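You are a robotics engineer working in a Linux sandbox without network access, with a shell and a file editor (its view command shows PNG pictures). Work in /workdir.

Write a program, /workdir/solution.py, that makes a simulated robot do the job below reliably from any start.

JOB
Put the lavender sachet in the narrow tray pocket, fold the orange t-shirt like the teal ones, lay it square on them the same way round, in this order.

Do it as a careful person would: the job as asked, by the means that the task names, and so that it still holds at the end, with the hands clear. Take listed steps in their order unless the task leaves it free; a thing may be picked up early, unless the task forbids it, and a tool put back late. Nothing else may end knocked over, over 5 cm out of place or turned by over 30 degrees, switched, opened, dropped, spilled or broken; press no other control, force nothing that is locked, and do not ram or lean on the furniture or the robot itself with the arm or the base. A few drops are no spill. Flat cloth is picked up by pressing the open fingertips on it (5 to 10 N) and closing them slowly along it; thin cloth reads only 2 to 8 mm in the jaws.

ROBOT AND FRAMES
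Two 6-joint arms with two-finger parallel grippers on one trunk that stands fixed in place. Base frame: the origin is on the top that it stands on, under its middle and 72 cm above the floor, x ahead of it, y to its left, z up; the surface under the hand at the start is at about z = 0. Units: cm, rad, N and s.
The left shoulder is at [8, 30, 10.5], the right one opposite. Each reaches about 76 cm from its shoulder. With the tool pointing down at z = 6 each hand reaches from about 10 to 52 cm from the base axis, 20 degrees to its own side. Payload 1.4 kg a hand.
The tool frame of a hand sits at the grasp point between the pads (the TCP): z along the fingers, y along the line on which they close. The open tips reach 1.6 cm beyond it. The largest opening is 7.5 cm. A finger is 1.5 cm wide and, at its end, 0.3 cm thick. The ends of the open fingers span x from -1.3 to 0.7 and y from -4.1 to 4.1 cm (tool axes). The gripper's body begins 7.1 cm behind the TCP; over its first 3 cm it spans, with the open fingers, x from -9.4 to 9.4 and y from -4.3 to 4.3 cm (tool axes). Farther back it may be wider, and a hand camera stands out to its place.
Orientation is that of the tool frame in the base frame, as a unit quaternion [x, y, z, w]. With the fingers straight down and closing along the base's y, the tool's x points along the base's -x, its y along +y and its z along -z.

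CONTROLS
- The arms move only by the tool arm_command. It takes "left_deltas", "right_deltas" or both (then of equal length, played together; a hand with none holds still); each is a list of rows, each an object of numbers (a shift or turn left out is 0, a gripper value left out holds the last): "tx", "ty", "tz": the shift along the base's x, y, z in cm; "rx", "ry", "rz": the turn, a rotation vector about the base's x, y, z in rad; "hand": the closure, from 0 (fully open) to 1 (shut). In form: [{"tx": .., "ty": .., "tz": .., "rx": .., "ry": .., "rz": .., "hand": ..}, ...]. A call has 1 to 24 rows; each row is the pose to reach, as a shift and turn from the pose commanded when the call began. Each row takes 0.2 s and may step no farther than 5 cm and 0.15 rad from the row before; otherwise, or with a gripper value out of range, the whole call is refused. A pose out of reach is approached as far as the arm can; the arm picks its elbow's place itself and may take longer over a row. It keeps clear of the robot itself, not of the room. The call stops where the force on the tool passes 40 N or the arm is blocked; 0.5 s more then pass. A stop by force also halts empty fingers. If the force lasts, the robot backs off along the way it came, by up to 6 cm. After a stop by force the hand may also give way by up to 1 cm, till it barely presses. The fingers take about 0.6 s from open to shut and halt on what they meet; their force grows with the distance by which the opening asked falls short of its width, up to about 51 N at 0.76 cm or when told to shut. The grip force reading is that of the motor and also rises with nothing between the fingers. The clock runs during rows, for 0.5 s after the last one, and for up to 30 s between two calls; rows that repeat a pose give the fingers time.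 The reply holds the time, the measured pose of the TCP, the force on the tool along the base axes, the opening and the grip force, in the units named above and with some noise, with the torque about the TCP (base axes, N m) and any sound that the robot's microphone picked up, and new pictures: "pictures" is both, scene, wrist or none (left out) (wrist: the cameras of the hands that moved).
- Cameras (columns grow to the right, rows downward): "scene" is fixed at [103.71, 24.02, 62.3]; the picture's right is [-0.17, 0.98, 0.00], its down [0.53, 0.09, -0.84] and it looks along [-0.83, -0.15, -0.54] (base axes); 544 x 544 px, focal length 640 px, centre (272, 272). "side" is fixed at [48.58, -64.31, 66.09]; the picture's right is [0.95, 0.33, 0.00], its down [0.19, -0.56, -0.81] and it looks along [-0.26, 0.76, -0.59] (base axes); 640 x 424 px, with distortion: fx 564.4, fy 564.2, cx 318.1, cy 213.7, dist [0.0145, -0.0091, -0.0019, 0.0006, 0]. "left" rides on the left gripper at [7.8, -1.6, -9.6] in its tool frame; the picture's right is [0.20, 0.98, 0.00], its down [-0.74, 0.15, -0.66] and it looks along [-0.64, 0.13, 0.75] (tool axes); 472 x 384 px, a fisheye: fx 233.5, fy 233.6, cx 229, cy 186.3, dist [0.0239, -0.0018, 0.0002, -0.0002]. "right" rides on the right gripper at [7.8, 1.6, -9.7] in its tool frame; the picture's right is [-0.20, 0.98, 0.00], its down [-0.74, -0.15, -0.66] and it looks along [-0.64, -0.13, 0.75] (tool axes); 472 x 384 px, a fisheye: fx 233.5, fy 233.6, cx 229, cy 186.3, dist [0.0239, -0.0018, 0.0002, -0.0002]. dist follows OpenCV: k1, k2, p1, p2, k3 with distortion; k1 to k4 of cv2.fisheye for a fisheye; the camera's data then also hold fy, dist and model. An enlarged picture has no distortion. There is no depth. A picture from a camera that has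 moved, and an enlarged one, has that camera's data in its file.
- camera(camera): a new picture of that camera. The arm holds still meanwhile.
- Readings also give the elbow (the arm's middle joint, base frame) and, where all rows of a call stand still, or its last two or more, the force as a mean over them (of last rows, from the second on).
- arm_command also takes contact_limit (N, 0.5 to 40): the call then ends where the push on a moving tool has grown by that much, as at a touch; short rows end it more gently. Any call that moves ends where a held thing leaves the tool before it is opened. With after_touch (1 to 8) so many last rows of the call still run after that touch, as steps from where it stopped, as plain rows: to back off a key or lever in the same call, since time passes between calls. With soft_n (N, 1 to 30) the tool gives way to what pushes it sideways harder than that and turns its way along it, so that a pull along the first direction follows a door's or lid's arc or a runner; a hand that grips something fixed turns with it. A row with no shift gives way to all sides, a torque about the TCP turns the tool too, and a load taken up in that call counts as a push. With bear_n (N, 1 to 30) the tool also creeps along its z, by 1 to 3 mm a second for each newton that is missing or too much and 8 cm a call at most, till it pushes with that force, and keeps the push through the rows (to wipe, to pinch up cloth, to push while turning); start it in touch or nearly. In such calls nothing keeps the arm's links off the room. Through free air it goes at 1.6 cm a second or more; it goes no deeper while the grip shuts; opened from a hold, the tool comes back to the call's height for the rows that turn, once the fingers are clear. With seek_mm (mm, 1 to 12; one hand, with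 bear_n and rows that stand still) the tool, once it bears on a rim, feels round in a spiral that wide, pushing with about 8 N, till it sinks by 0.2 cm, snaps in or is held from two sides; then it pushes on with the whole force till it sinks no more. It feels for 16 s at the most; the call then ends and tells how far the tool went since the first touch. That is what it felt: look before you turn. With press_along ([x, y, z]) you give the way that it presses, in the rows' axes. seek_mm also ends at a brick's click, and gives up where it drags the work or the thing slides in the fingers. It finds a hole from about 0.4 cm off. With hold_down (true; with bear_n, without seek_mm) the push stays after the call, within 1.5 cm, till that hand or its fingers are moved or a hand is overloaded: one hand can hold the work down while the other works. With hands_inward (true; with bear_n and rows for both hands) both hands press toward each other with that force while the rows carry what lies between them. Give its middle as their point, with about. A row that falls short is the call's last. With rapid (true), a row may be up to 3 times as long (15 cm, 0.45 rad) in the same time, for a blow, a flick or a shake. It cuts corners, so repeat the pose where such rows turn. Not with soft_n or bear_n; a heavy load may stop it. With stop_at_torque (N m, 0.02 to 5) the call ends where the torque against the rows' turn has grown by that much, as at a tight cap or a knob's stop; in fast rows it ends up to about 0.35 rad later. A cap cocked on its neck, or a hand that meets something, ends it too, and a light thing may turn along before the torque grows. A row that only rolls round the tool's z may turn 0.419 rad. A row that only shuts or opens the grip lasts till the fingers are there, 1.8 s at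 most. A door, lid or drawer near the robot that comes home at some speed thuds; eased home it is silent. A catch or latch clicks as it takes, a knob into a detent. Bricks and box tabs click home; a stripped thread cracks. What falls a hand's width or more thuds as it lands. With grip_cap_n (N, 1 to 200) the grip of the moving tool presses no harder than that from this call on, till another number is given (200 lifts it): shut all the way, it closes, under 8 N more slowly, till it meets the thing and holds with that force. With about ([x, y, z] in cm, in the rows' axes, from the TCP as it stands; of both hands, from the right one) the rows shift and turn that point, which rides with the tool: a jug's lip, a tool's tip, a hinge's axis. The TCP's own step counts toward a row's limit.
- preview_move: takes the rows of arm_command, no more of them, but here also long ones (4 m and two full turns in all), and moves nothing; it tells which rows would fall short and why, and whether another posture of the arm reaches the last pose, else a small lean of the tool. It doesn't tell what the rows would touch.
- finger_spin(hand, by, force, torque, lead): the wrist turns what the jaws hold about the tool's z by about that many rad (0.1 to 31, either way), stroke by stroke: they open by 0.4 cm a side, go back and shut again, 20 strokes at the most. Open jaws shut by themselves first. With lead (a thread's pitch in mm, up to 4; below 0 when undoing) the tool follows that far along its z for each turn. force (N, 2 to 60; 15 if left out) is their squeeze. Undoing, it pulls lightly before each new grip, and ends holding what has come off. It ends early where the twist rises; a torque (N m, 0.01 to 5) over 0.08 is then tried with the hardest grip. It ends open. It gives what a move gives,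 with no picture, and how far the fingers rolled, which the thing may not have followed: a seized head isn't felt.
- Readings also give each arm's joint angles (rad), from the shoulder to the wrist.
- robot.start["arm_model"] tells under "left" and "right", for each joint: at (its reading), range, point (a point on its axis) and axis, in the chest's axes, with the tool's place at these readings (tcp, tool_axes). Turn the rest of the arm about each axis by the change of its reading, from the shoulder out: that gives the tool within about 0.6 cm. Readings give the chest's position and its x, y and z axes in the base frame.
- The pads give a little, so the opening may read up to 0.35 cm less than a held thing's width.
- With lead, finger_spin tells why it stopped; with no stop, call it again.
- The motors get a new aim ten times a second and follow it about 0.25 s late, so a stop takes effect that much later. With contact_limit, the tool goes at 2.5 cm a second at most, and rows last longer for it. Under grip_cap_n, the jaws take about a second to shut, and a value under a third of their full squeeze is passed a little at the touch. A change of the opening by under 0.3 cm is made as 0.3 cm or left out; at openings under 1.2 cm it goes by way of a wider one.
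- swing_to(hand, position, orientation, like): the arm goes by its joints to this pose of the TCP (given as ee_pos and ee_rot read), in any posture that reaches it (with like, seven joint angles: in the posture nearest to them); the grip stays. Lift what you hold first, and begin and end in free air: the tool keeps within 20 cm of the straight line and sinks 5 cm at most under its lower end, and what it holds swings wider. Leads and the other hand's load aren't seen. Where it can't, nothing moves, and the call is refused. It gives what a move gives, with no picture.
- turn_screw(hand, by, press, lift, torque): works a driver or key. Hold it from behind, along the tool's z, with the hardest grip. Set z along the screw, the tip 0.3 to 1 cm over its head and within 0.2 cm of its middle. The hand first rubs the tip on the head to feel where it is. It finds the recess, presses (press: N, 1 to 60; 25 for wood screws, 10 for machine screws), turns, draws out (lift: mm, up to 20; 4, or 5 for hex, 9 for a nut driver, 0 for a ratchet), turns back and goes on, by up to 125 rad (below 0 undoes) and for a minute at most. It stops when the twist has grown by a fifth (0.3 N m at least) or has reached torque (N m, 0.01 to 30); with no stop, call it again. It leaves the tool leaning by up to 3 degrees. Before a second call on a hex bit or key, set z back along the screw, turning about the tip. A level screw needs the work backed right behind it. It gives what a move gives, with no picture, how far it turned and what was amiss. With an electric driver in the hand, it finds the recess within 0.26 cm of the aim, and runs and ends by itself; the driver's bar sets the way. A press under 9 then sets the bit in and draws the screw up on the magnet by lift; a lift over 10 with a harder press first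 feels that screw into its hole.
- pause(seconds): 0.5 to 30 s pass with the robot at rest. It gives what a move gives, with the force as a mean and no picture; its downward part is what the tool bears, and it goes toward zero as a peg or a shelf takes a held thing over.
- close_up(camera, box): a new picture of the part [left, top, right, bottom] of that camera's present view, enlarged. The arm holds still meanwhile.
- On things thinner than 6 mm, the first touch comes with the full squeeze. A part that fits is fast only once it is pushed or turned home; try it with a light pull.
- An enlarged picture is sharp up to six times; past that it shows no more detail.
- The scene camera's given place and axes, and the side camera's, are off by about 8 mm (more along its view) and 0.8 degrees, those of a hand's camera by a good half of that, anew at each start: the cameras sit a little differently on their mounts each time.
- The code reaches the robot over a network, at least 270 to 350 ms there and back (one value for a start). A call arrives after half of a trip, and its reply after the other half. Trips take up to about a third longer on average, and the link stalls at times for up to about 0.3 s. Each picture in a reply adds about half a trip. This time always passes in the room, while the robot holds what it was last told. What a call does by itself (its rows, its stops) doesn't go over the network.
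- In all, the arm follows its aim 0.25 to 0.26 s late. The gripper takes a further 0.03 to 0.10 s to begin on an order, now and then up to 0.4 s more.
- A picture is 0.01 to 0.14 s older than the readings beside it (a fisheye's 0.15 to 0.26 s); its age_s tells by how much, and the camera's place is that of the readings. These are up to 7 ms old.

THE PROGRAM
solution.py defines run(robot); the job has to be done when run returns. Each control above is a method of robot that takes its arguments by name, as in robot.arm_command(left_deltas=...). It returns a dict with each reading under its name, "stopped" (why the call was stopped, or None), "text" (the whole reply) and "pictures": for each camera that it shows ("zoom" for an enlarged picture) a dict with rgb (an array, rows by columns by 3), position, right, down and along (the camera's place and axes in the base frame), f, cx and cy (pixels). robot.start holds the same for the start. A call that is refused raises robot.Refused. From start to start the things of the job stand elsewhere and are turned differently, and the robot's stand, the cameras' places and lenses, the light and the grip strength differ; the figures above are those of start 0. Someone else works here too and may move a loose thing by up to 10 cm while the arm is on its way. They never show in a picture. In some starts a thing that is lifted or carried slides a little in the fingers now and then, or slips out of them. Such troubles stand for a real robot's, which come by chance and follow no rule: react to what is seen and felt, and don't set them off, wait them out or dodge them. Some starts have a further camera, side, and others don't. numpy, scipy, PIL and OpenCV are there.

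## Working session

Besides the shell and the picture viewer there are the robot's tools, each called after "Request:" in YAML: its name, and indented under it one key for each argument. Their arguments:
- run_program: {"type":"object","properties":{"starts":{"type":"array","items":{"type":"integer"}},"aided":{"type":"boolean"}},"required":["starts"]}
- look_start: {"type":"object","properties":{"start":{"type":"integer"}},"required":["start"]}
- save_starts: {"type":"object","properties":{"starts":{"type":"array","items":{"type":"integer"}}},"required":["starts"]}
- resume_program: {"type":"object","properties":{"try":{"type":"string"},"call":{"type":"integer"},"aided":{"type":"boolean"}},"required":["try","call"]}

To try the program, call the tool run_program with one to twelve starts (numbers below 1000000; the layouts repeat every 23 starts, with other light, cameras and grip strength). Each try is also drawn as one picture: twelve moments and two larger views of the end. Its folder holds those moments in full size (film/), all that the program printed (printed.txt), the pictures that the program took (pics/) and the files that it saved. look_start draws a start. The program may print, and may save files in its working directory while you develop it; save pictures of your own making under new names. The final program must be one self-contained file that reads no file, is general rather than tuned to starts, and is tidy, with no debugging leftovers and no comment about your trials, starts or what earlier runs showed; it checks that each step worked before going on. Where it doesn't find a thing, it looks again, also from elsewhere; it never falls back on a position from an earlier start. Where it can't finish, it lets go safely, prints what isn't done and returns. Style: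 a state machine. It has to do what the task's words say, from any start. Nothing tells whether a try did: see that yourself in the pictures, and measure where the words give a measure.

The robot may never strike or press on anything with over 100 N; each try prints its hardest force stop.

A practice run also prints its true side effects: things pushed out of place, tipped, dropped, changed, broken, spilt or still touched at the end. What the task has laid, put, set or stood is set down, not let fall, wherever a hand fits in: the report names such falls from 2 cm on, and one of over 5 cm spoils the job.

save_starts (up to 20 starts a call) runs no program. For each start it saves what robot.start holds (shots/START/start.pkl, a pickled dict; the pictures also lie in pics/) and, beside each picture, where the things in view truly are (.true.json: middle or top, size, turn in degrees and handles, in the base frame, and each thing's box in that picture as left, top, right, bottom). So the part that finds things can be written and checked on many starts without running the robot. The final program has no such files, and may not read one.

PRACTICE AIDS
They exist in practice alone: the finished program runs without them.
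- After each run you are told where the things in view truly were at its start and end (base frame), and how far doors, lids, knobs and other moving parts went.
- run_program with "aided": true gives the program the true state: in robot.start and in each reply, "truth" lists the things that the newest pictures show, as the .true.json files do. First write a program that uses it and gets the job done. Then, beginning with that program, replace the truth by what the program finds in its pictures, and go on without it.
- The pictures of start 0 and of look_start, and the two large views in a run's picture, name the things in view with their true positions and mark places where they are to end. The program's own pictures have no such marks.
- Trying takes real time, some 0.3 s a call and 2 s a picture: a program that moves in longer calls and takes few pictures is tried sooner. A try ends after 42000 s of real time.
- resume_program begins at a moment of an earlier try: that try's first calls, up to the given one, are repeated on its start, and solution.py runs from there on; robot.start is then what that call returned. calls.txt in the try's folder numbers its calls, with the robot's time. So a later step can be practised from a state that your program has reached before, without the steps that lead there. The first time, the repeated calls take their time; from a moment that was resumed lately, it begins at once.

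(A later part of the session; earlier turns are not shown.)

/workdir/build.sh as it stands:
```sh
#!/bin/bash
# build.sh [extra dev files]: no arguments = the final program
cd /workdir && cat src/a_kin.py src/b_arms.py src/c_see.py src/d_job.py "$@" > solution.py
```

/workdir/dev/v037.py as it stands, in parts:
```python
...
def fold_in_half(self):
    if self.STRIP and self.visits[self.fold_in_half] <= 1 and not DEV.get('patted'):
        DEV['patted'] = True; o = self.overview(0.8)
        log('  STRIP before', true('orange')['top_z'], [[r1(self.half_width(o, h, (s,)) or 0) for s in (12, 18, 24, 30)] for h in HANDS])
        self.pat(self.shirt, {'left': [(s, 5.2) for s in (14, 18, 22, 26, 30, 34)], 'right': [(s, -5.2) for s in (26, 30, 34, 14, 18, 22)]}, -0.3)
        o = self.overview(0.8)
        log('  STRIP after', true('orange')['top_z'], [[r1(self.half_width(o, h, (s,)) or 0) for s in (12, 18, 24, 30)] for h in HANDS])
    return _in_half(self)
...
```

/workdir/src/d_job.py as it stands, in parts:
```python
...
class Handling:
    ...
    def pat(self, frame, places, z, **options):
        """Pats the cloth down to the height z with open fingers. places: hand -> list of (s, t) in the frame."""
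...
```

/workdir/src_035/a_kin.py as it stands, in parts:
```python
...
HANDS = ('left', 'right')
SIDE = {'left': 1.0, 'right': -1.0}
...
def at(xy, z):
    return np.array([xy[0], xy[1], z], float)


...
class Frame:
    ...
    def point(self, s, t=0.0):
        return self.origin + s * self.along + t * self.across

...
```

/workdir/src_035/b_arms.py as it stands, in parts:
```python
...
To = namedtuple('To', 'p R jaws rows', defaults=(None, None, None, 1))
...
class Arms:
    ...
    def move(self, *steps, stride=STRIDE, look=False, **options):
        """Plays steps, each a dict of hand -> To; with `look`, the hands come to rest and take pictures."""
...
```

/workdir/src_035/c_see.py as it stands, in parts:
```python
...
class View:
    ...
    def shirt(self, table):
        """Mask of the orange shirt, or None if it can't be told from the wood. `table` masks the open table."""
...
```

```bash
cd /workdir && cat src/d_job.py
```

```text
# ---------------------------------------------------------------- handling cloth

PILE, TRAY, POCKET_FLOOR = (22.9, 18.9, 4.8), (33.6, 24.0, 2.4), 0.6
SHIRT_LENGTH, COLLAR = 42.8, 5.3
LEVEL_REACH = 55.0
HOVER, THINNEST_HOLD, FIRM_HOLD, ALL_LAYERS = 4.8, 0.08, 0.13, 0.55
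AHEAD = np.array([1.0, 0.0])

# Paths of a fold, as shares of its length and of its height.
ROUND = tuple(((1 - math.cos(a)) / 2, math.sin(a)) for a in np.arange(1, 7) * math.pi / 6)
HIGH = ((0.07, 0.38), (0.25, 0.73), (0.45, 1.0), (0.65, 1.0), (0.8, 0.9), (0.92, 0.45), (1.0, 0.0))


def first_workable(plan, choices):
    """The first of several choices for which `plan` finds a way."""
    for choice in choices[:-1]:
        try:
            plan(choice)
            return choice
        except Trouble:
            continue
    return choices[-1]


class Grip:
    """A corner or edge of the shirt and the way to take it: the inner finger lands `bite` from it, along `inward`.

    While the jaws shut, the hand's dip grows by `rock`, which keeps the outer finger down at the cloth's edge.
    """

    def __init__(self, point, outward, inward, corner=False, offset=0.0, bite=3.3, opening=4.0, doubt=4.0, rock=0.0, **attitude):
        self.point, self.outward, self.inward = point, unit(outward), unit(inward)
        self.corner, self.offset, self.bite, self.opening, self.doubt, self.rock = corner, offset, bite, opening, doubt, rock
        self.attitudes = attitudes(self.inward, **attitude)

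    def inside(self, depth):
        return self.point + self.offset + depth * self.inward

    def middle(self):
        return self.inside(self.bite - self.opening / 2)

    def find(self, outline, reach):
        if self.corner:
            return outline.corner(self.outward, self.point, reach)
        return outline.edge(self.point, self.outward, reach)


class Handling:
    """Looking at the shirt, taking hold of it and letting it go."""

    def __init__(self, robot):
        self.arms = Arms(robot)
        self.eyes = Eyes(self.arms)
        self.lane, self.table, self.tray = 0.0, None, None

    def outline(self, *views):
        outline = Outline()
        for view in views:
            outline.add(view, self.table)
        return outline

    def parked(self, hand):
        p = [26, self.lane + SIDE[hand] * 26, 19]
        return To(p, tool(0.3 * azimuth(hand, p)))

    def park(self):
        """Takes the hands out of the fixed camera's view of the work."""
        step = {hand: self.parked(hand) for hand in HANDS}
        if any(norm(step[hand].p - self.arms.aim[hand][0]) > 0.1 for hand in HANDS):
            apart = self.shifted(HANDS, lambda hand: [9, 3 * SIDE[hand]], 2)
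            self.arms.move(*first_workable(self.arms.plan, [[step], [apart, step]]))

    def tour(self, z):
        """Views of the table from the hands, one place after another."""
        for hand, y in (('left', 40), ('left', 22), ('left', 4), ('right', -14), ('right', -32)):
            for x in (46, 32):
                self.arms.move({other: self.parked(other) for other in HANDS} | {hand: To([x, y, 15], tool(azimuth(hand, [x, y])), WIDE_OPEN)},
                               look=True)
                yield self.eyes.hand(hand, z)

    def search(self, name, find, z):
        """Looks with the hands for a thing that the fixed camera doesn't show."""
        found = next(filter(None, map(find, self.tour(z))), None)
        if found is None:
            raise Trouble(f'the {name} is not in sight')
        return found

    def scene_outline(self, z):
        """The outline in the fixed camera's picture, sharpened by an enlarged one."""
        outline = self.outline(self.eyes.scene(z))
        if outline.cloth.any():
            outline.add(self.eyes.scene(z, grown(outline.cloth, 6 * SCALE)), self.table)
        return outline

    def hand_view(self, hand, near, z, radius=9):
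        """The newest view from a hand; where glare hides the colours around `near`, an enlarged one of that part."""
        view, around = self.eyes.hand(hand, z), norm(GRID - near) < radius
        return view if view.glare(around) < 0.25 else self.eyes.hand(hand, z, around & view.seen)

    def overview(self, z=0.3):
        self.park()
        outline = self.scene_outline(z)
        if area(outline.cloth) < 100:
            outline = self.outline(*self.tour(z))
        if area(outline.cloth) < 100:
            raise Trouble('the shirt is not in sight')
        return outline

    def abreast(self, x, span, z, R=None, rows=1):
        """A step that holds the hands side by side over the lane."""
        places = {hand: [x, self.lane + SIDE[hand] * span / 2, z] for hand in HANDS}
        return {hand: To(p, R[hand] if R else tool(azimuth(hand, p)), rows=rows) for hand, p in places.items()}

    def shifted(self, hands, level, up, jaws=None, rows=1):
        """A step that shifts hands from where they are now; `level` gives each hand's shift along the table."""
        return {hand: To(off_base(hand, self.arms.aim[hand][0] + at(level(hand), up)), None, jaws, rows) for hand in hands}

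    def look_closely(self, hand, grip, z=0.2, farther=0.0):
        """Moves a grip to where the hand's camera sees it, if that is within its doubt or `farther` beyond."""
        reach, outline = grip.doubt + farther, self.outline(self.hand_view(hand, grip.point, z))
        found = grip.find(outline, reach + 1)
        if found is not None and norm(found - grip.point) < reach:
            grip.point = found
        return outline

    def keep_off_tray(self, grip, margin):
        """Shifts a grip whose outer finger would come within `margin` of the tray's wall."""
        finger = grip.inside(grip.bite - grip.opening)
        if self.tray.covers(finger, TRAY, margin):
            grip.offset = grip.offset - (self.tray.t(finger) + TRAY[1] / 2 + margin) * self.tray.across

    def pinch_attitudes(self, grips):
        return self.arms.choose({hand: ([at(grip.middle(), z) for z in (-0.5, HOVER)], *grip.attitudes) for hand, grip in grips.items()})

    def approach(self, step):
        """Comes down to a step from above, and takes pictures there."""
        self.arms.move({hand: to._replace(p=off_base(hand, to.p + 3 * UP)) for hand, to in step.items()}, step, look=True)

    def pinch(self, grips, press=0.7):
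        """Takes the grips, a dict by hand, pressing the open fingertips on the cloth and closing them along it.

        The hands' cameras correct the grips, and a hand that closes on nothing looks and tries again, with a deeper bite.
        """
        arms, R = self.arms, self.pinch_attitudes(grips)
        for hand, grip in grips.items():
            grip.inward = unit(R[hand][:2, 1] * np.sign(R[hand][:2, 1] @ grip.inward))
        empty = grips

        def step(z, opening=1.0, rows=1):
            return {hand: To(at(grip.middle(), z), lean(R[hand], grip.inward, -opening * grip.rock * (1 - attempt / 3)), opening * grip.opening, rows)
                    for hand, grip in empty.items()}

        for attempt in range(3):
            if attempt:
                arms.move(step(0.8, rows=4), step(HOVER), look=True)
            else:
                self.approach(step(HOVER))
            for hand, grip in empty.items():
                self.look_closely(hand, grip, farther=3.0 * attempt)
                self.keep_off_tray(grip, 0.9 + 0.8 * attempt)
            self.shut(step(2.2, rows=2), step(-press, rows=3), step(-press - 0.1), step(-press - 0.4 - 0.3 * attempt, 0, 5), step(-0.9, 0, 2))
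            empty = {hand: grip for hand, grip in grips.items() if arms.width(hand) < FIRM_HOLD}
            if not empty:
                return
            for grip in empty.values():
                grip.bite, grip.opening = grip.bite + 1.0, min(grip.opening + 1.0, WIDE_OPEN)
        raise Trouble('the fingers close on nothing')

    def shut(self, *steps):
        """Plays steps that end with shut jaws; cloth that escapes a finger on the way doesn't end them."""
        try:
            self.arms.move(*steps)
        except Slipped:
            self.arms.move(steps[-1], steps[-1])

    def gather(self, grips):
        """Takes a stack of layers by its sides: the inner fingers hold it down and the outer ones push its edges up to them.

        Returns the outlines that the hands saw just before.
        """
        arms, R = self.arms, self.pinch_attitudes(grips)

        def step(closure, z, rows=1):
            poses = {}
            for hand, grip in grips.items():
                opening, leant = (1 - closure) * grip.opening, lean(R[hand], grip.inward, closure * grip.rock)
                to_inner = leant[:, 1] * np.sign(leant[:2, 1] @ grip.inward) * opening / 2
                middle = grip.inside(grip.bite - 0.8 * closure) - to_inner[:2]
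                poses[hand] = To(at(middle, z + abs(to_inner[2])), leant, opening, rows)
            return poses

        self.approach(step(0, HOVER))
        outlines = [self.look_closely(hand, grip, 0.8) for hand, grip in grips.items()]
        self.shut(step(0, 2.5, 2), step(0, -0.4, 3), step(0, -0.5), step(0.5, -0.5, 4), step(1, -0.3, 4), step(1, -0.2, 2))
        return outlines

    def withdraw(self, grips, frame):
        """Opens hands that have gathered the sides of a stack, and draws them out past its edges, which spreads them again."""
        def step(share, up, rows):
            return self.shifted(grips, lambda hand: SIDE[hand] * share * (grips[hand].bite + 0.5) * frame.across, up, 3.0, rows)

        self.arms.move(step(0.25, 0.6, 4), step(1.0, 2.2, 4), step(1.15, 8, 2))

    def swing_over(self, landings, path, height, stride=3.0):
        """Carries the hands along a path to their landings, a dict of hand -> (position, orientation)."""
        steps = [{} for _ in path]
        for hand, (p, R) in landings.items():
            start, R_start = at(self.arms.aim[hand][0], 0.2), self.arms.aim[hand][1]
            for i, (share, rise) in enumerate(path):
                turned = turn((i + 1) / len(path) * turn_between(R_start, R))
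                steps[i][hand] = To(start + share * (p - start) + rise * height * UP, turned @ R_start)
        self.carry(*steps, stride=stride)

    def carry(self, *steps, **options):
        """Moves with something in the hands, and checks that it stayed there."""
        holding = [hand for hand in HANDS if self.arms.jaws[hand] == 0]
        self.arms.move(*steps, **options)
        if any(self.arms.width(hand) < THINNEST_HOLD for hand in holding):
            raise Slipped('the fingers have lost their hold')

    def let_go(self, wipes):
        """Opens the hands and draws each along its wipe, which rolls out the pinched tuft, then lifts them."""
        def step(share, up, rows):
            return self.shifted(wipes, lambda hand: share * wipes[hand], up, 2.8, rows)

        self.arms.move(step(0.4, 0.1, 3), step(1.0, 0.3, 2), step(1.25, 7.0, 2))

    def pat(self, frame, places, z, **options):
        """Pats the cloth down to the height z with open fingers. places: hand -> list of (s, t) in the frame."""
        def step(i, up, rows):
            spots = {hand: frame.point(*spots[i]) for hand, spots in places.items()}
            return {hand: To(at(xy, z + up + droop(hand, xy)), tool(angle(frame.along)), 3.6, rows) for hand, xy in spots.items()}

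        count = min(map(len, places.values()))
        self.arms.move(step(0, 9, 1), *(step(i, up, rows) for i in range(count) for up, rows in ((6, 1), (0, 3), (0, 1), (5.5, 2))), **options)


# ---------------------------------------------------------------- the job

Part = namedtuple('Part', 'stations held unfolded widest crease follows ahead bite')


class Job(Handling):
    """The state machine. Each state looks, checks what came before, acts, and returns the next state."""

    MOST_VISITS, MOST_TROUBLES, MOST_SPREADS = 12, 4, 4
    PARTS = (Part((4, 7), 6.5, 15.0, 12.0, 8.2, 0.55, -0.7, 2.5), Part((27, 30, 33), 30, 18.7, 12.0, 8.15, 0.0, 1.1, 2.8))

    def __init__(self, robot):
        super().__init__(robot)
        self.pile = self.shirt = None
        self.table_edge, self.hem_width = 0.0, 16.5
        self.visits, self.troubles, self.folds = Counter(), Counter(), Counter()
        self.to_do = ['put the sachet in the pocket', 'fold the t-shirt', 'lay it on the pile']

    def run(self):
        state = self.survey
        while state and self.visits[state] < self.MOST_VISITS and self.troubles[state] < self.MOST_TROUBLES:
            self.visits[state] += 1
            try:
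                state = state()
            except Exception as trouble:
                print(f'{state.__name__}: {trouble}')
                self.troubles[state] += 1
                state = self.recover(state)
        self.release_all()
        print('Not done: ' + '; '.join(self.to_do) if self.to_do else 'Done.')

    def done(self, task):
        self.to_do = [other for other in self.to_do if task not in other]

    def recover(self, state):
        """Lets go, and goes back to the state that looks at how things lie now."""
        self.release_all()
        self.eyes.forget()
        return {self.spread_by_sleeves: self.take_first_sleeve, self.spread_by_hem: self.check_flat, self.check_flat: self.spread_by_hem,
                self.sight_shirt: self.fold_sides, self.fold_in_half: self.check_fold, self.stack: self.check_fold}.get(state, state)

    def release_all(self):
        """Sets down what the hands hold and takes them out of the way; a step that fails is tried again."""
        for step in (self.set_down, self.open_hands, self.lift_hands, self.park):
            for _ in range(3):
                try:
                    step()
                    break
                except Trouble as trouble:
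                    print(f'letting go: {trouble}')

    def set_down(self):
        arms = self.arms
        raised = [hand for hand in HANDS if arms.jaws[hand] == 0 and arms.width(hand) >= THINNEST_HOLD and arms.aim[hand][0][2] > 3.5]
        if raised:
            too_near_tray = max(arms.aim[hand][0][1] for hand in raised) - self.lane - 14
            if too_near_tray > 0 and self.table is not None:
                arms.move(self.shifted(raised, lambda hand: np.zeros(2), 3), self.shifted(raised, lambda hand: [0, -too_near_tray], 3))
            arms.move({hand: To(at(arms.aim[hand][0], 2 + arms.space.height(arms.aim[hand][0][:2]))) for hand in raised})

    def open_hands(self):
        arms = self.arms
        shut = {hand: p for hand, (p, _) in arms.aim.items() if arms.jaws[hand] < 2.5}
        if shut:
            arms.move({hand: To(at(p, max(p[2] + 0.3, 1.0)), None, arms.width(hand) + 2.8, 3) for hand, p in shut.items()}, grip_cap_n=200)

    def lift_hands(self):
        low = [hand for hand in HANDS if self.arms.aim[hand][0][2] < 8]
        if low:
            self.arms.move(self.shifted(low, lambda hand: np.zeros(2), 7))

    # ---- the pile and the sachet

    def survey(self):
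        self.find_pile()
< truncated lines 315-518 >
..., half=6)
        self.shirt = Frame(middle if edge is None else edge, axis.along)
        return width > 27.5 and self.shirt.s(neck) > 39.0 and abs(spread @ axis.along) < 2.6

    def spread_by_hem(self):
        """Hangs the shirt by the corners of its hem and draws it over the table's edge onto the table, the collar last."""
        corners, hem = self.near_corners(self.overview())
        grips = first_workable(self.pinch_attitudes, [
            {hand: Grip(corners[hand], SIDE[hand] * hem.across - hem.along, 0.5 * hem.along - SIDE[hand] * hem.across,
                        corner=True, offset=up * hem.along, doubt=6.0, turned=[SIDE[hand]]) for hand in HANDS} for up in (0.7, 2.0, 3.3, 4.6)])
        self.pinch(grips)
        for hand in HANDS:
            self.eyes.calibrate(corners[hand], grips[hand].point, 0.3)
        self.lane = min(np.clip(-9, self.beside_pile(34), self.beside_pile(32.2)), 3)
        up, span = grips['right'].offset @ hem.along - 0.7, 26.5
        last = self.table_edge - SHIRT_LENGTH
        near = max(np.clip(last - 1.7, 13.5, 17.0), min(clear_of_base(self.lane - 8, 12.5) + 5.6, last + 0.7), clear_of_base(self.lane - span / 2, 12.0)) + up
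        ends = self.abreast(near, span, 1.4)
        R = self.arms.choose({hand: ([np.array(ends[hand].p)], *attitudes(0.2 * AHEAD - [0, SIDE[hand]], turned=[SIDE[hand]], firm=0.3))
                              for hand in HANDS})

        def beyond_edge(by, z, rows=1):
            reach = min(farthest_x(hand, self.lane + SIDE[hand] * span / 2, z - up) for hand in HANDS)
            return self.abreast(min(self.table_edge + by, reach), span, z - up, rows=rows)

        self.carry(self.shifted(HANDS, lambda hand: 2 * hem.along, 6.4, rows=2), beyond_edge(-18, 28.5), beyond_edge(-1, 46),
                   beyond_edge(3.5, 44, 2), beyond_edge(4.5, 41.5, 2))
        self.carry(beyond_edge(0, 38.5, 2), self.abreast(near + 19, span, 17.3),
                   self.abreast(near + 6, span, 5.0, R), self.abreast(near, span, 1.4, R, rows=3))
        self.let_go({hand: np.zeros(2) for hand in HANDS})
        return self.check_flat

    def check_flat(self):
        flat = self.measure(self.overview())
        return self.sight_shirt if flat or self.visits[self.spread_by_hem] >= self.MOST_SPREADS else self.spread_by_hem

    def sight_shirt(self):
        """Lets the hands find the hem's corners and the collar's points, which sets the fixed camera right for the folding."""
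        outline, shirt = self.overview(), self.shirt
        corners = self.near_corners(self.overview(0.8))[0]
        places = {hand: off_base(hand, at(corners[hand] + 2 * shirt.along, 5.5)) for hand in HANDS}
        self.approach({hand: To(p, tool(azimuth(hand, p) + 0.9 * SIDE[hand]), WIDE_OPEN) for hand, p in places.items()})
        for hand, seen in corners.items():
            found = self.outline(self.hand_view(hand, seen, 0.8)).corner(unit(SIDE[hand] * shirt.across - 1.2 * shirt.along), seen, 6)
            if found is not None:
                self.eyes.calibrate(seen, found, 0.8, weight=4.0)
                corners[hand] = found
        if self.shows_collar(outline, shirt):
            seen = self.collar_points(outline, shirt)
            found = self.collar_points(self.outline(self.view_of_collar(self.far_end(outline, shirt))), shirt)
            for hand in HANDS:
                if abs((found[hand] - corners[hand]) @ shirt.along - SHIRT_LENGTH) < 3.0:
                    self.eyes.calibrate(seen[hand], found[hand], 0.3, weight=1.5)
        self.measure(self.overview())
        return self.fold_sides

    # ---- folding

    def half_width(self, outline, hand, stations):
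        """How far the shirt reaches out on a hand's side, at most, at these distances from the hem."""
        outward = SIDE[hand] * self.shirt.across
        edges = [outline.edge(self.shirt.point(s) + 15 * outward, outward, reach=11) for s in stations]
        return max((SIDE[hand] * self.shirt.t(edge) for edge in edges if edge is not None), default=None)

    def fold_sides(self):
        """Folds in the next part of a side that still reaches out too far."""
        outline = self.overview(0.8)
        for hand in HANDS:
            for part in self.PARTS:
                reach = self.half_width(outline, hand, part.stations)
                if (reach or part.unfolded * (not self.folds[hand, part])) > part.widest and self.folds[hand, part] < 2:
                    self.folds[hand, part] += 1
                    self.fold_part(hand, part, reach or part.unfolded)
                    return self.fold_sides
        return self.fold_in_half

    def fold_part(self, hand, part, reach):
        shirt, outward = self.shirt, SIDE[hand] * self.shirt.across
        seen = shirt.point(part.held) + reach * outward
        grip = Grip(seen, outward, -outward, bite=part.bite, opening=part.bite + 0.8)
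        self.pinch({hand: grip})
        held = grip.inside(grip.bite)
        crease = part.crease + part.follows * (grip.point - seen) @ outward - 0.4 * np.clip(part.unfolded - 1.2 - reach, 0, 2.5)
        landing = held - 2 * max((held - shirt.origin) @ outward - crease, 1.5) * outward + part.ahead * shirt.along
        height = max(3.2, 0.36 * norm(landing - grip.middle()))
        self.swing_over({hand: (at(landing, 2.3), lean(self.arms.aim[hand][1], outward, 0.45))}, ROUND, height)
        self.let_go({hand: -2.5 * outward})

    OVERHANG, HELD, RELEASE, LEAN, ARC, PITCH, OUT = 3.2, 4.4, 2.0, 0.1, 15.5, 0.6, 0.15

    def hem_middle(self, outline):
        """The middle of the hem, now that the sides are folded in; also notes how wide it is."""
        shirt, middle = self.shirt, self.shirt.origin
        sides = [outline.edge(shirt.point(4.5, SIDE[hand] * 8), SIDE[hand] * shirt.across, half=2.5) for hand in HANDS]
        if all(side is not None for side in sides):
            middle, self.hem_width = shirt.point(0, shirt.t(np.mean(sides, 0))), np.clip(norm(sides[0] - sides[1]), 15, 17.5)
        edge = outline.edge(middle, -shirt.along, half=5)
        return middle if edge is None else edge

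    def shoulders(self, outline, collar):
        """For each hand the place on the shoulder's edge that lies just within the side's crease."""
        shirt, points = self.shirt, {}
        for hand, point in collar.items():
            outward = SIDE[hand] * shirt.across
            side = outline.edge(point + 3.2 * outward - 3.5 * shirt.along, outward, 4.5, 1.0)
            beside = 1.5 if side is None else np.clip((side - point) @ outward - 0.8, 0.0, 3.0)
            points[hand] = point + beside * outward - (0.6 + 0.55 * beside) * shirt.along
        return points

    def draw_out(self, collar):
        """Draws the shirt, held at its shoulders, away from the robot: this straightens it and makes room behind its hem.

        `collar` tells how far along the shirt's frame the hands found the collar. Returns the frame at the hem.
        """
        shirt, hem = self.shirt, collar - SHIRT_LENGTH
        within_reach = min(farthest_x(hand, p[1], 3) - 9 - p[0] for hand, (p, _) in self.arms.aim.items())
        by = max(min(22 - shirt.point(hem)[0], within_reach), 2.0)
        self.carry(self.shifted(HANDS, lambda hand: 0.3 * by * shirt.along, 2.5), self.shifted(HANDS, lambda hand: by * shirt.along, 3.5), stride=2.5)
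        return Frame(shirt.point(hem + by), shirt.along)

    def fold_in_half(self):
        """Takes the shoulders, with the flaps on them, and lays the collar just beyond the hem."""
        hem, outline = self.hem_middle(self.overview(1.0)), self.overview(0.5)
        collar = self.collar_points(outline, self.shirt)
        neck = (collar['left'] + collar['right']) / 2
        shirt = self.shirt = Frame(hem, neck - hem)
        shoulders, back, outward = self.shoulders(outline, collar), -shirt.along, {hand: SIDE[hand] * shirt.across for hand in HANDS}
        grips = first_workable(self.pinch_attitudes, [
            {hand: Grip(shoulders[hand], shirt.along, back - 0.55 * outward[hand], offset=deeper * back, bite=4.0, opening=5.2, doubt=2.5,
                        rock=0.8 * dip, dip=dip, tilt=0.4, turned=[SIDE[hand]]) for hand in HANDS}
            for dip, deeper in ((0.3, 0), (0.15, 0), (0.15, 1), (0.05, 1), (0.05, 2), (0.05, 3))])
        self.pinch(grips, press=1.3)
        found = {hand: shirt.s(neck + grip.point - shoulders[hand]) for hand, grip in grips.items()}
        below_neck = {hand: found[hand] - shirt.s(grip.middle()) for hand, grip in grips.items()}
        shirt = self.shirt = self.draw_out(np.mean(list(found.values())))
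        landings = {hand: at(shirt.point(below_neck[hand] - self.OVERHANG, shirt.t(grips[hand].middle()) + 0.25 * SIDE[hand]), 3.0) for hand in HANDS}

        def landing_attitudes(wipes):
            return self.arms.choose({hand: ([p, p + at(2.6 * wipes[hand], 0.6), p + at(2 * shirt.along, 4)],
                                            *attitudes(wipes[hand], 0.4, -0.2, True, [SIDE[hand]])) for hand, p in landings.items()})

        def step(along_wipe, up):
            return self.shifted(HANDS, lambda hand: along_wipe * wipes[hand], up, 3.4, 3)

        wipes = first_workable(landing_attitudes, [{hand: size * unit(back + out * outward[hand]) for hand in HANDS}
                                                   for size in (1.0, 0.4) for out in (self.OUT, -0.2, -0.6)])
        R = landing_attitudes(wipes)
        self.swing_over({hand: (landings[hand], R[hand]) for hand in HANDS}, HIGH, self.ARC, stride=3.5)
        self.arms.move(step(0.8, 0.1), step(2.6, 0.6), step(3.0, 7.5))
        return self.check_fold

    @staticmethod
    def extents(frame, points):
        """The near, far, right and left bounds of points in a frame."""
        if not len(points):
            raise Trouble("the folded shirt doesn't show")
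        return (*np.percentile(frame.s(points), [0.5, 99]), *np.percentile(frame.t(points), [0.7, 99.3]))

    def squared(self, frame, points):
        """The frame, turned a little so that its box around the points is smallest."""
        def turned(by):
            return Frame(frame.origin, heading(angle(frame.along) + by))

        def cost(by):
            return math.log(np.prod([np.ptp(np.percentile(v, [2, 98])) for v in (turned(by).s(points), turned(by).t(points))])) + 0.6 * by ** 2

        return turned(min(np.arange(-0.25, 0.251, 0.01), key=cost))

    def check_fold(self):
        """Turns the shirt's frame square to the folded shirt, and shifts it if the hem can't be where it was left."""
        self.packet = GRID[largest(self.overview(1.3).cloth)]
        near, far, right, left = self.extents(self.shirt, self.packet)
        if far - near > 36:
            return self.fold_in_half
        if not 17 < far - near < 28:
            raise Trouble('the shirt is not folded in half')
        shirt = self.squared(self.shirt, self.packet)
        _, far, right, left = self.extents(shirt, self.packet)
        self.shirt = Frame(shirt.point(np.clip(0, far - 21.5, far - 16.5), np.clip(0, (right + left) / 2 - 1.5, (right + left) / 2 + 1.5)), shirt.along)
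        self.done('fold')
        return self.stack

    # ---- onto the pile

    def side_grip(self, hand, held, side, inner):
        """The grip on a side of the folded shirt that lands the inner finger at `inner` from its axis, well within the lowest layer."""
        outward, bite = SIDE[hand] * self.shirt.across, np.clip(side - inner, 4.0, 6.6)
        return Grip(self.shirt.point(held) + side * outward, outward, -outward, offset=-max(side - inner - bite, 0) * outward, bite=bite,
                    opening=min(bite + 1.4, WIDE_OPEN), doubt=1.5, rock=0.25, dip=0.2, loose=True, turned=[SIDE[hand]], firm=2.0)

    def stack(self):
        """Lifts the folded shirt by the sides of its open end, lays it on the pile, the fold first, and draws it square."""
        self.find_pile()
        arms, shirt = self.arms, self.shirt
        near, far, right, left = self.extents(shirt, self.packet)
        held = np.clip(near + 8.0, self.HELD, self.HELD + 1.5) + 1.2 * self.troubles[self.stack]
        sides = self.extents(shirt, self.packet[abs(shirt.s(self.packet) - held) < 1.5])[:1:-1]
        inner = self.hem_width / 2 - 4.6 - 0.4 * self.troubles[self.stack]
        grips = {hand: self.side_grip(hand, held, abs(t), inner) for hand, t in zip(HANDS, sides)}
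        close_views = [shirt.s(GRID[largest(outline.cloth)]) for outline in self.gather(grips) if area(outline.cloth) > 100]
        if min(map(arms.width, HANDS)) < ALL_LAYERS:
            arms.move(self.shifted(HANDS, lambda hand: np.zeros(2), 1.2))
            self.withdraw(grips, shirt)
            raise Trouble('the fingers missed some layers of the folded shirt')
        near = np.mean([near] + [np.clip(np.percentile(s, 0.3), near - 2, near + 2) for s in close_views])
        fingers = [grip.inside(grip.bite) for grip in grips.values()]
        start, half_span = Frame(np.mean(fingers, 0), shirt.along), norm(fingers[0] - fingers[1]) / 2 + 1.1
        end = Frame(self.pile.point(held + 0.5 - (near + far + PILE[0]) / 2, -0.35 * (right + left) - 0.2),
                    heading(angle(self.pile.along) - 0.02 - 0.0022 * self.pile.origin[1]))
        hang, top = far - held, PILE[2]
        R_start = {hand: lean(arms.aim[hand][1], grip.inward, self.LEAN) for hand, grip in grips.items()}

        def step(frame, s, z, rows=1, pitch=0.0):
            turned = turn(at(pitch * frame.across, 0)) @ turn([0, 0, angle(frame.along) - angle(start.along)])
            places = {hand: frame.point(s, SIDE[hand] * half_span) for hand in HANDS}
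            return {hand: To(at(xy, z + droop(hand, xy)), turned @ R_start[hand], rows=rows) for hand, xy in places.items()}

        self.carry(step(start, 0.7, 4, 3), step(start, 0.3 * hang, 0.65 * hang), stride=3.0)
        self.carry(step(start, hang - 5, top + hang + 1.2), step(end, hang - 4.5, top + hang + 1.2), stride=3.2)
        self.carry(step(end, hang - 4.5, top + hang - 0.3, 2), step(end, hang - 5.5, top + 0.7 * hang), step(end, 5, top + 6.3, 1, self.PITCH),
                   step(end, 2.4, top + 4, 2, self.PITCH), step(end, 0, top + self.RELEASE, 5, 0.35), stride=2.8)
        self.withdraw(grips, end)
        return self.check_stack

    def check_stack(self):
        """Compares the shirt's size and place with the pile's."""
        self.park()
        middle = Frame(self.pile.point(-PILE[0] / 2), self.pile.along)
        view = self.eyes.scene(PILE[2] + 1, Frame(middle.point(0, -5), middle.along).covers(GRID, PILE, 10.0))
        cloth = view.shirt(self.table | middle.covers(GRID, PILE, 2.0))
        if cloth is not None and area(cloth) > 200:
            bounds = np.reshape(self.extents(middle, GRID[cloth]), (2, 2))
            if abs(np.ptp(bounds, axis=1) - PILE[:2]).max() < 3.0 and abs(bounds.mean(1)).max() < 3.0:
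                self.done('pile')
        return None


def run(robot):
    Job(robot).run()
```

```bash
cd /workdir && python - <<'E'
s=open('dev/v037.py').read()
old="""        self.pat(self.shirt, {'left': [(s, 5.2) for s in (14, 18, 22, 26, 30, 34)], 'right': [(s, -5.2) for s in (26, 30, 34, 14, 18, 22)]}, -0.3)
"""
new="""        self.pat(self.shirt, {'left': [(s, 5.2) for s in (14, 18, 22)], 'right': [(s, -5.2) for s in (27, 31, 35)]}, -0.3)
        self.arms.move({h: To(at(self.shirt.point(24, SIDE[h] * 12), 8)) for h in HANDS})
        self.pat(self.shirt, {'left': [(s, 5.2) for s in (27, 31, 35)], 'right': [(s, -5.2) for s in (14, 18, 22)]}, -0.3)
"""
assert old in s
open('dev/v037.py','w').write(s.replace(old,new))
E
./build.sh dev/trace.py dev/v037.py; time OMP_NUM_THREADS=1 python dev/mock2.py 16 18 5 7 13 2>&1 | tail -30
```

```text
16 sim 280 cpu 10 piled {} Done.
18 sim 279 cpu 10 piled {} Done.
5 sim 279 cpu 10 piled {} Done.
7 sim 283 cpu 10 piled {} Done.
13 sim 283 cpu 9 piled {} Done.
real	0m30.002s
user	0m46.586s
sys	0m3.405s
```

```bash
cd /workdir && cat dev/mock2.py | head -120; grep -il gap /tmp/mock/start*/log.txt | head; grep -i -h "gap\|close" /tmp/mock/start16/log.txt | head
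```

```text
"""Kinematic stand-in with synthetic pictures; the shirt's shape is scripted from the job's state."""
import sys,pickle,json,os,time,io,contextlib,numpy as np,cv2
from scipy.spatial.transform import Rotation as Rot
sys.path[:0]=['/workdir']
import solution as S
EDGE={0:62,1:62,2:62,3:62,4:62,5:67,6:62,7:62,8:62,9:60,10:67,11:62,12:62,13:59,14:62,15:54.5,16:67,17:62,18:59,19:62,20:62,21:62,22:62}
def rect(c,yaw,l,w): f=S.Frame(c[:2],S.heading(yaw)); return np.array([f.point(a*l/2,b*w/2) for a,b in((1,1),(1,-1),(-1,-1),(-1,1))])
class Mock:
    class Refused(Exception): pass
    def __init__(s,n):
        s.n=n; s.start=pickle.load(open(f'/workdir/shots/{n}/start.pkl','rb')); s.T=json.load(open(f'/workdir/shots/{n}/pics/000_scene.true.json'))['things']; s.start['truth']=s.T
        s.t=0; s.cmd={h:(np.array(s.start[h+'_ee_pos']),Rot.from_quat(s.start[h+'_ee_rot'])) for h in S.HANDS}; s.notes={}; s.q={}; s.w={h:7.5 for h in S.HANDS}
        s.mount={h:(s.cmd[h][1].inv().apply(np.array(s.start['pictures'][h]['position'])-s.cmd[h][0]),{k:s.cmd[h][1].inv().apply(s.start['pictures'][h][k]) for k in('right','down','along')}) for h in S.HANDS}
        get=lambda k:max((t for t in s.T if k in t['name']),key=lambda t:t.get('centre',[0,0,0])[2]); s.pile=get('teal'); s.sachet=dict(get('sachet')); s.heap=get('orange'); s.stage='heap'; s.folded=set(); s.rays={}
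    def cloth(s):
        job=S.DEV['job']; y=job.lane
        if s.stage=='heap':
            c=np.array(s.heap['centre'][:2]); k=np.array(s.heap['own_corners'][2][:2]); d=S.unit(k-c); e=S.left_of(d)
            return np.array([k,c+4*d+7*e,c-9*d+6*e,c-9*d-6*e,c+4*d-7*e]),0
        if s.stage=='one': y=s.cmd['left'][0][1]-17; return np.array([[25,y-6.5],[34,y-6.5],[38,y+10],[25,y+10]]),0
        far=min(55,job.table_edge-3.5)
        if s.stage=='spread': return np.array([[far-26,y-15],[far-5,y-15],[far,y-23],[far,y+22],[far-5,y+15],[far-26,y+15]]),0
        if s.stage=='piled': return rect(s.pile['centre'],np.radians(s.pile['yaw']-90),22,18.5),6.5
        if s.stage=='half': return rect([s.hem+8,y],0,22.6,19.4),1
        side=lambda h:np.array(([[0,9.2],[38.7,9.2],[40.7,7.5],[42.5,5.3],[41.5,1]] if (h,1) in s.folded else ([[0,9.2],[10,9.5]] if (h,0) in s.folded else [[0,15]])+[[24,15],[24,19],[35,19],[40.7,7.5],[42.5,5.3],[41.5,1]]))*[1,S.SIDE[h]]
        return np.vstack([side('left'),side('right')[::-1]])+[s.hem,y],0
    def render(s,name,box=None):
        p=dict(s.start['pictures'][name])
        if box:
            H,W=p['rgb'].shape[:2]; k=min(W/(box[2]-box[0]),H/(box[3]-box[1])); p.update(f=p['f']*k,cx=W/2+(p['cx']-(box[0]+box[2])/2)*k,cy=H/2+(p['cy']-(box[1]+box[3])/2)*k)
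        if name in S.HANDS:
            c,R=s.cmd[name]; p['position']=c+R.apply(s.mount[name][0]); p.update({k:R.apply(v) for k,v in s.mount[name][1].items()})
        H,W=p['rgb'].shape[:2]; v,u=np.mgrid[:H,:W]; x,y=(u-p['cx'])/p['f'],(v-p['cy'])/p['f']; z=np.ones_like(x)
        if name in S.HANDS:
            td=np.hypot(x,y)+1e-9; t=td
            for _ in range(3): t=td/(1+p['dist'][0]*t*t+p['dist'][1]*t**4)
            x,y,z=x/td*np.sin(t),y/td*np.sin(t),np.cos(t)
        d=x[...,None]*np.array(p['right'])+y[...,None]*np.array(p['down'])+z[...,None]*np.array(p['along']); im=np.full((H,W,3),40,np.uint8); o=np.array(p['position'])-([0,0,S.droop(name,c)] if name in S.HANDS else 0)
        layers=[(np.array([[-10,-90],[EDGE[s.n%23],-90],[EDGE[s.n%23],90],[-10,90]]),0,(205,172,130)),(rect(s.pile['centre'],np.radians(s.pile['yaw']-90),22.1,17.5),3.8,(50,140,135)),
                (rect(s.sachet['centre'],np.radians(s.sachet['yaw']),6.2,4),1.4,(150,125,190))]
        if 'job' in S.DEV: layers.append((*s.cloth(),(220,135,75)))
        for poly,h,col in layers:
            k=(h-o[2])/np.minimum(d[...,2],-1e-3); g=((o[:2]+k[...,None]*d[...,:2]+[20,100])*8).astype(np.float32)
            m=np.zeros((1600,900),np.uint8); cv2.fillPoly(m,[np.round((poly+[20,100])*8).astype(np.int32)],1)
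            im[cv2.remap(m,np.clip(g,-5,3000),None,cv2.INTER_NEAREST)>0]=col
        p['rgb']=np.clip(im+np.random.normal(0,2,im.shape),0,255).astype(np.uint8); return p
    def arm_command(s,pictures=None,**k):
        r={'stopped':None,'text':'','truth':s.T}; old=dict(s.cmd); n=max(len(k.get(h+'_deltas',[])) for h in old); assert n<=24; st=S.DEV['state']
        for i in range(n):
            tips={}
            for h in old:
                if h+'_deltas' in k:
                    w=k[h+'_deltas'][i]; p=old[h][0]+[w['tx'],w['ty'],w['tz']]; R=Rot.from_rotvec([w['rx'],w['ry'],w['rz']])*old[h][1]
                    assert np.linalg.norm(p-s.cmd[h][0])<=5 and (R*s.cmd[h][1].inv()).magnitude()<=.15,(st,h,i); s.cmd[h]=(p,R)
                    was=s.w[h]; s.w[h]=max(7.5*(1-w['hand']),4.1 if st=='stow_sachet' else .3); tip=p+1.6*R.as_matrix()[:,2]
                    if st=='stow_sachet' and was<4.2<s.w[h]: s.sachet.update(centre=tip,yaw=np.degrees(S.angle(R.as_matrix()[:,0])))
                    if st=='take_first_sleeve' and was<.31 and tip[2]>20: s.stage='one'
                    if was<.31<s.w[h]:
                        if st=='spread_by_sleeves': s.stage='spread'
                        if st=='spread_by_hem': s.stage='flat'; s.hem=tip[0]-2.2
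                        if st=='fold_sides': s.folded.add((h,int(tip[0]-s.hem>22)))
                        if st=='fold_in_half': s.stage='half'; s.hem=tip[0]+0.6
                        if st=='unfold': s.stage='flat'
                        if st=='stack': s.stage='piled'
                    if s.w[h]<.31<was: s.grabbed=dict(getattr(s,'grabbed',{}),**{h:tip[1]})
                M=s.cmd[h][1].as_matrix(); tips[h]=(s.cmd[h][0]+1.6*M[:,2],M); q=S.joints(h,*tips[h])
                if not ((q>S.Q_LOW-.02)&(q<S.Q_HIGH+.02)).all() and s.t>1: s.notes[st+' reach '+h[0]]=tips[h][0].round(0).tolist()
                if h in s.q and abs(q-s.q[h]).max()>.5: s.notes[st+' jump '+h[0]]=round(float(abs(q-s.q[h]).max()),2)
                s.q[h]=q
            g=S.gap(*(S.spheres(h,*tips[h]) for h in S.HANDS))
            if g<1.0: s.notes[st+' gap']=min(round(float(g),1),s.notes.get(st+' gap',9))
        for h in old: r.update({h+'_ee_pos':s.cmd[h][0].round(2).tolist(),h+'_ee_rot':s.cmd[h][1].as_quat(),h+'_force':[0,0,0],h+'_grip_width':round(max(s.w[h],.7*(st=='stack')),2)})
        r['pictures']={c:s.render(c) for c in (['scene'] if pictures in('scene','both') else [])+[h for h in old if pictures in('wrist','both') and h+'_deltas' in k]}
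        s.t+=n*.2+.9; r['time_s']=s.t; return r
    def close_up(s,camera,box): s.t+=.55; return {'pictures':{'zoom':s.render(camera,box)}}
    def camera(s,camera): s.t+=.55; return {'pictures':{camera:s.render(camera)}}
def one(n):
    os.makedirs(f'/tmp/mock/start{n}',exist_ok=True); os.chdir(f'/tmp/mock/start{n}'); S._log=None; S.DEV.pop('job',0)
    m=Mock(n); t=time.time(); out=io.StringIO()
    with contextlib.redirect_stdout(out): S.run(m)
    return f"{n} sim {m.t:.0f} cpu {time.time()-t:.0f} {m.stage} {m.notes} {' | '.join(dict.fromkeys(out.getvalue().splitlines()))[:330]}"
if __name__=='__main__':
    import multiprocessing as mp
    with mp.Pool(2,maxtasksperchild=1) as P:
        for l in P.imap(one,[int(a) for a in sys.argv[1:]] or range(23)): print(l,flush=True)
/tmp/mock/start0/log.txt
/tmp/mock/start1/log.txt
/tmp/mock/start10/log.txt
/tmp/mock/start11/log.txt
/tmp/mock/start111/log.txt
/tmp/mock/start114/log.txt
/tmp/mock/start115/log.txt
/tmp/mock/start12/log.txt
/tmp/mock/start127/log.txt
/tmp/mock/start13/log.txt
[1.7 real 0] n4 gap41.8 l cmd[26.0, 26.0, 19.0] at[26.0, 26.0, 19.0] Fz0 w7.5 r cmd[26.0, -26.0, 19.0] at[26.0, -26.0, 19.0] Fz0 w7.5 
[4.3 real 0] n6 gap40.9 l cmd[40.5, 23.8, 9.0] at[40.5, 23.8, 9.0] Fz0 w7.5 left
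[8.4 real 0] n16 gap38.5 l cmd[52.5, 23.7, 6.0] at[52.5, 23.7, 6.0] Fz0 w7.5 left
[11.3 real 0] n10 gap38.5 l cmd[26.0, 13.7, 19.0] at[26.0, 13.7, 19.0] Fz0 w7.5 r cmd[26.0, -38.3, 19.0] at[26.0, -38.3, 19.0] Fz0 w7.5 
[15.6 real 0] n14 gap35.9 l cmd[54.8, 6.7, 5.4] at[54.8, 6.7, 5.4] Fz0 w7.5 left
[17.9 real 0] n7 gap35.9 l cmd[53.7, 6.5, 0.5] at[53.7, 6.5, 0.5] Fz0 w7.5 
[19.0 real 0] n1 gap36.2 l cmd[53.7, 6.5, 0.5] at[53.7, 6.5, 0.5] Fz0 w4.1 
[21.7 real 0] n9 gap35.9 l cmd[52.5, 23.7, 4.4] at[52.6, 23.7, 4.4] Fz0 w4.1 
[24.6 real 0] n10 gap49.3 l cmd[52.5, 23.7, 1.3] at[52.6, 23.7, 1.3] Fz0 w4.1 
[27.7 real 0] n11 gap49.3 l cmd[52.5, 23.7, 6.5] at[52.5, 23.7, 6.5] Fz0 w7.5 left
```

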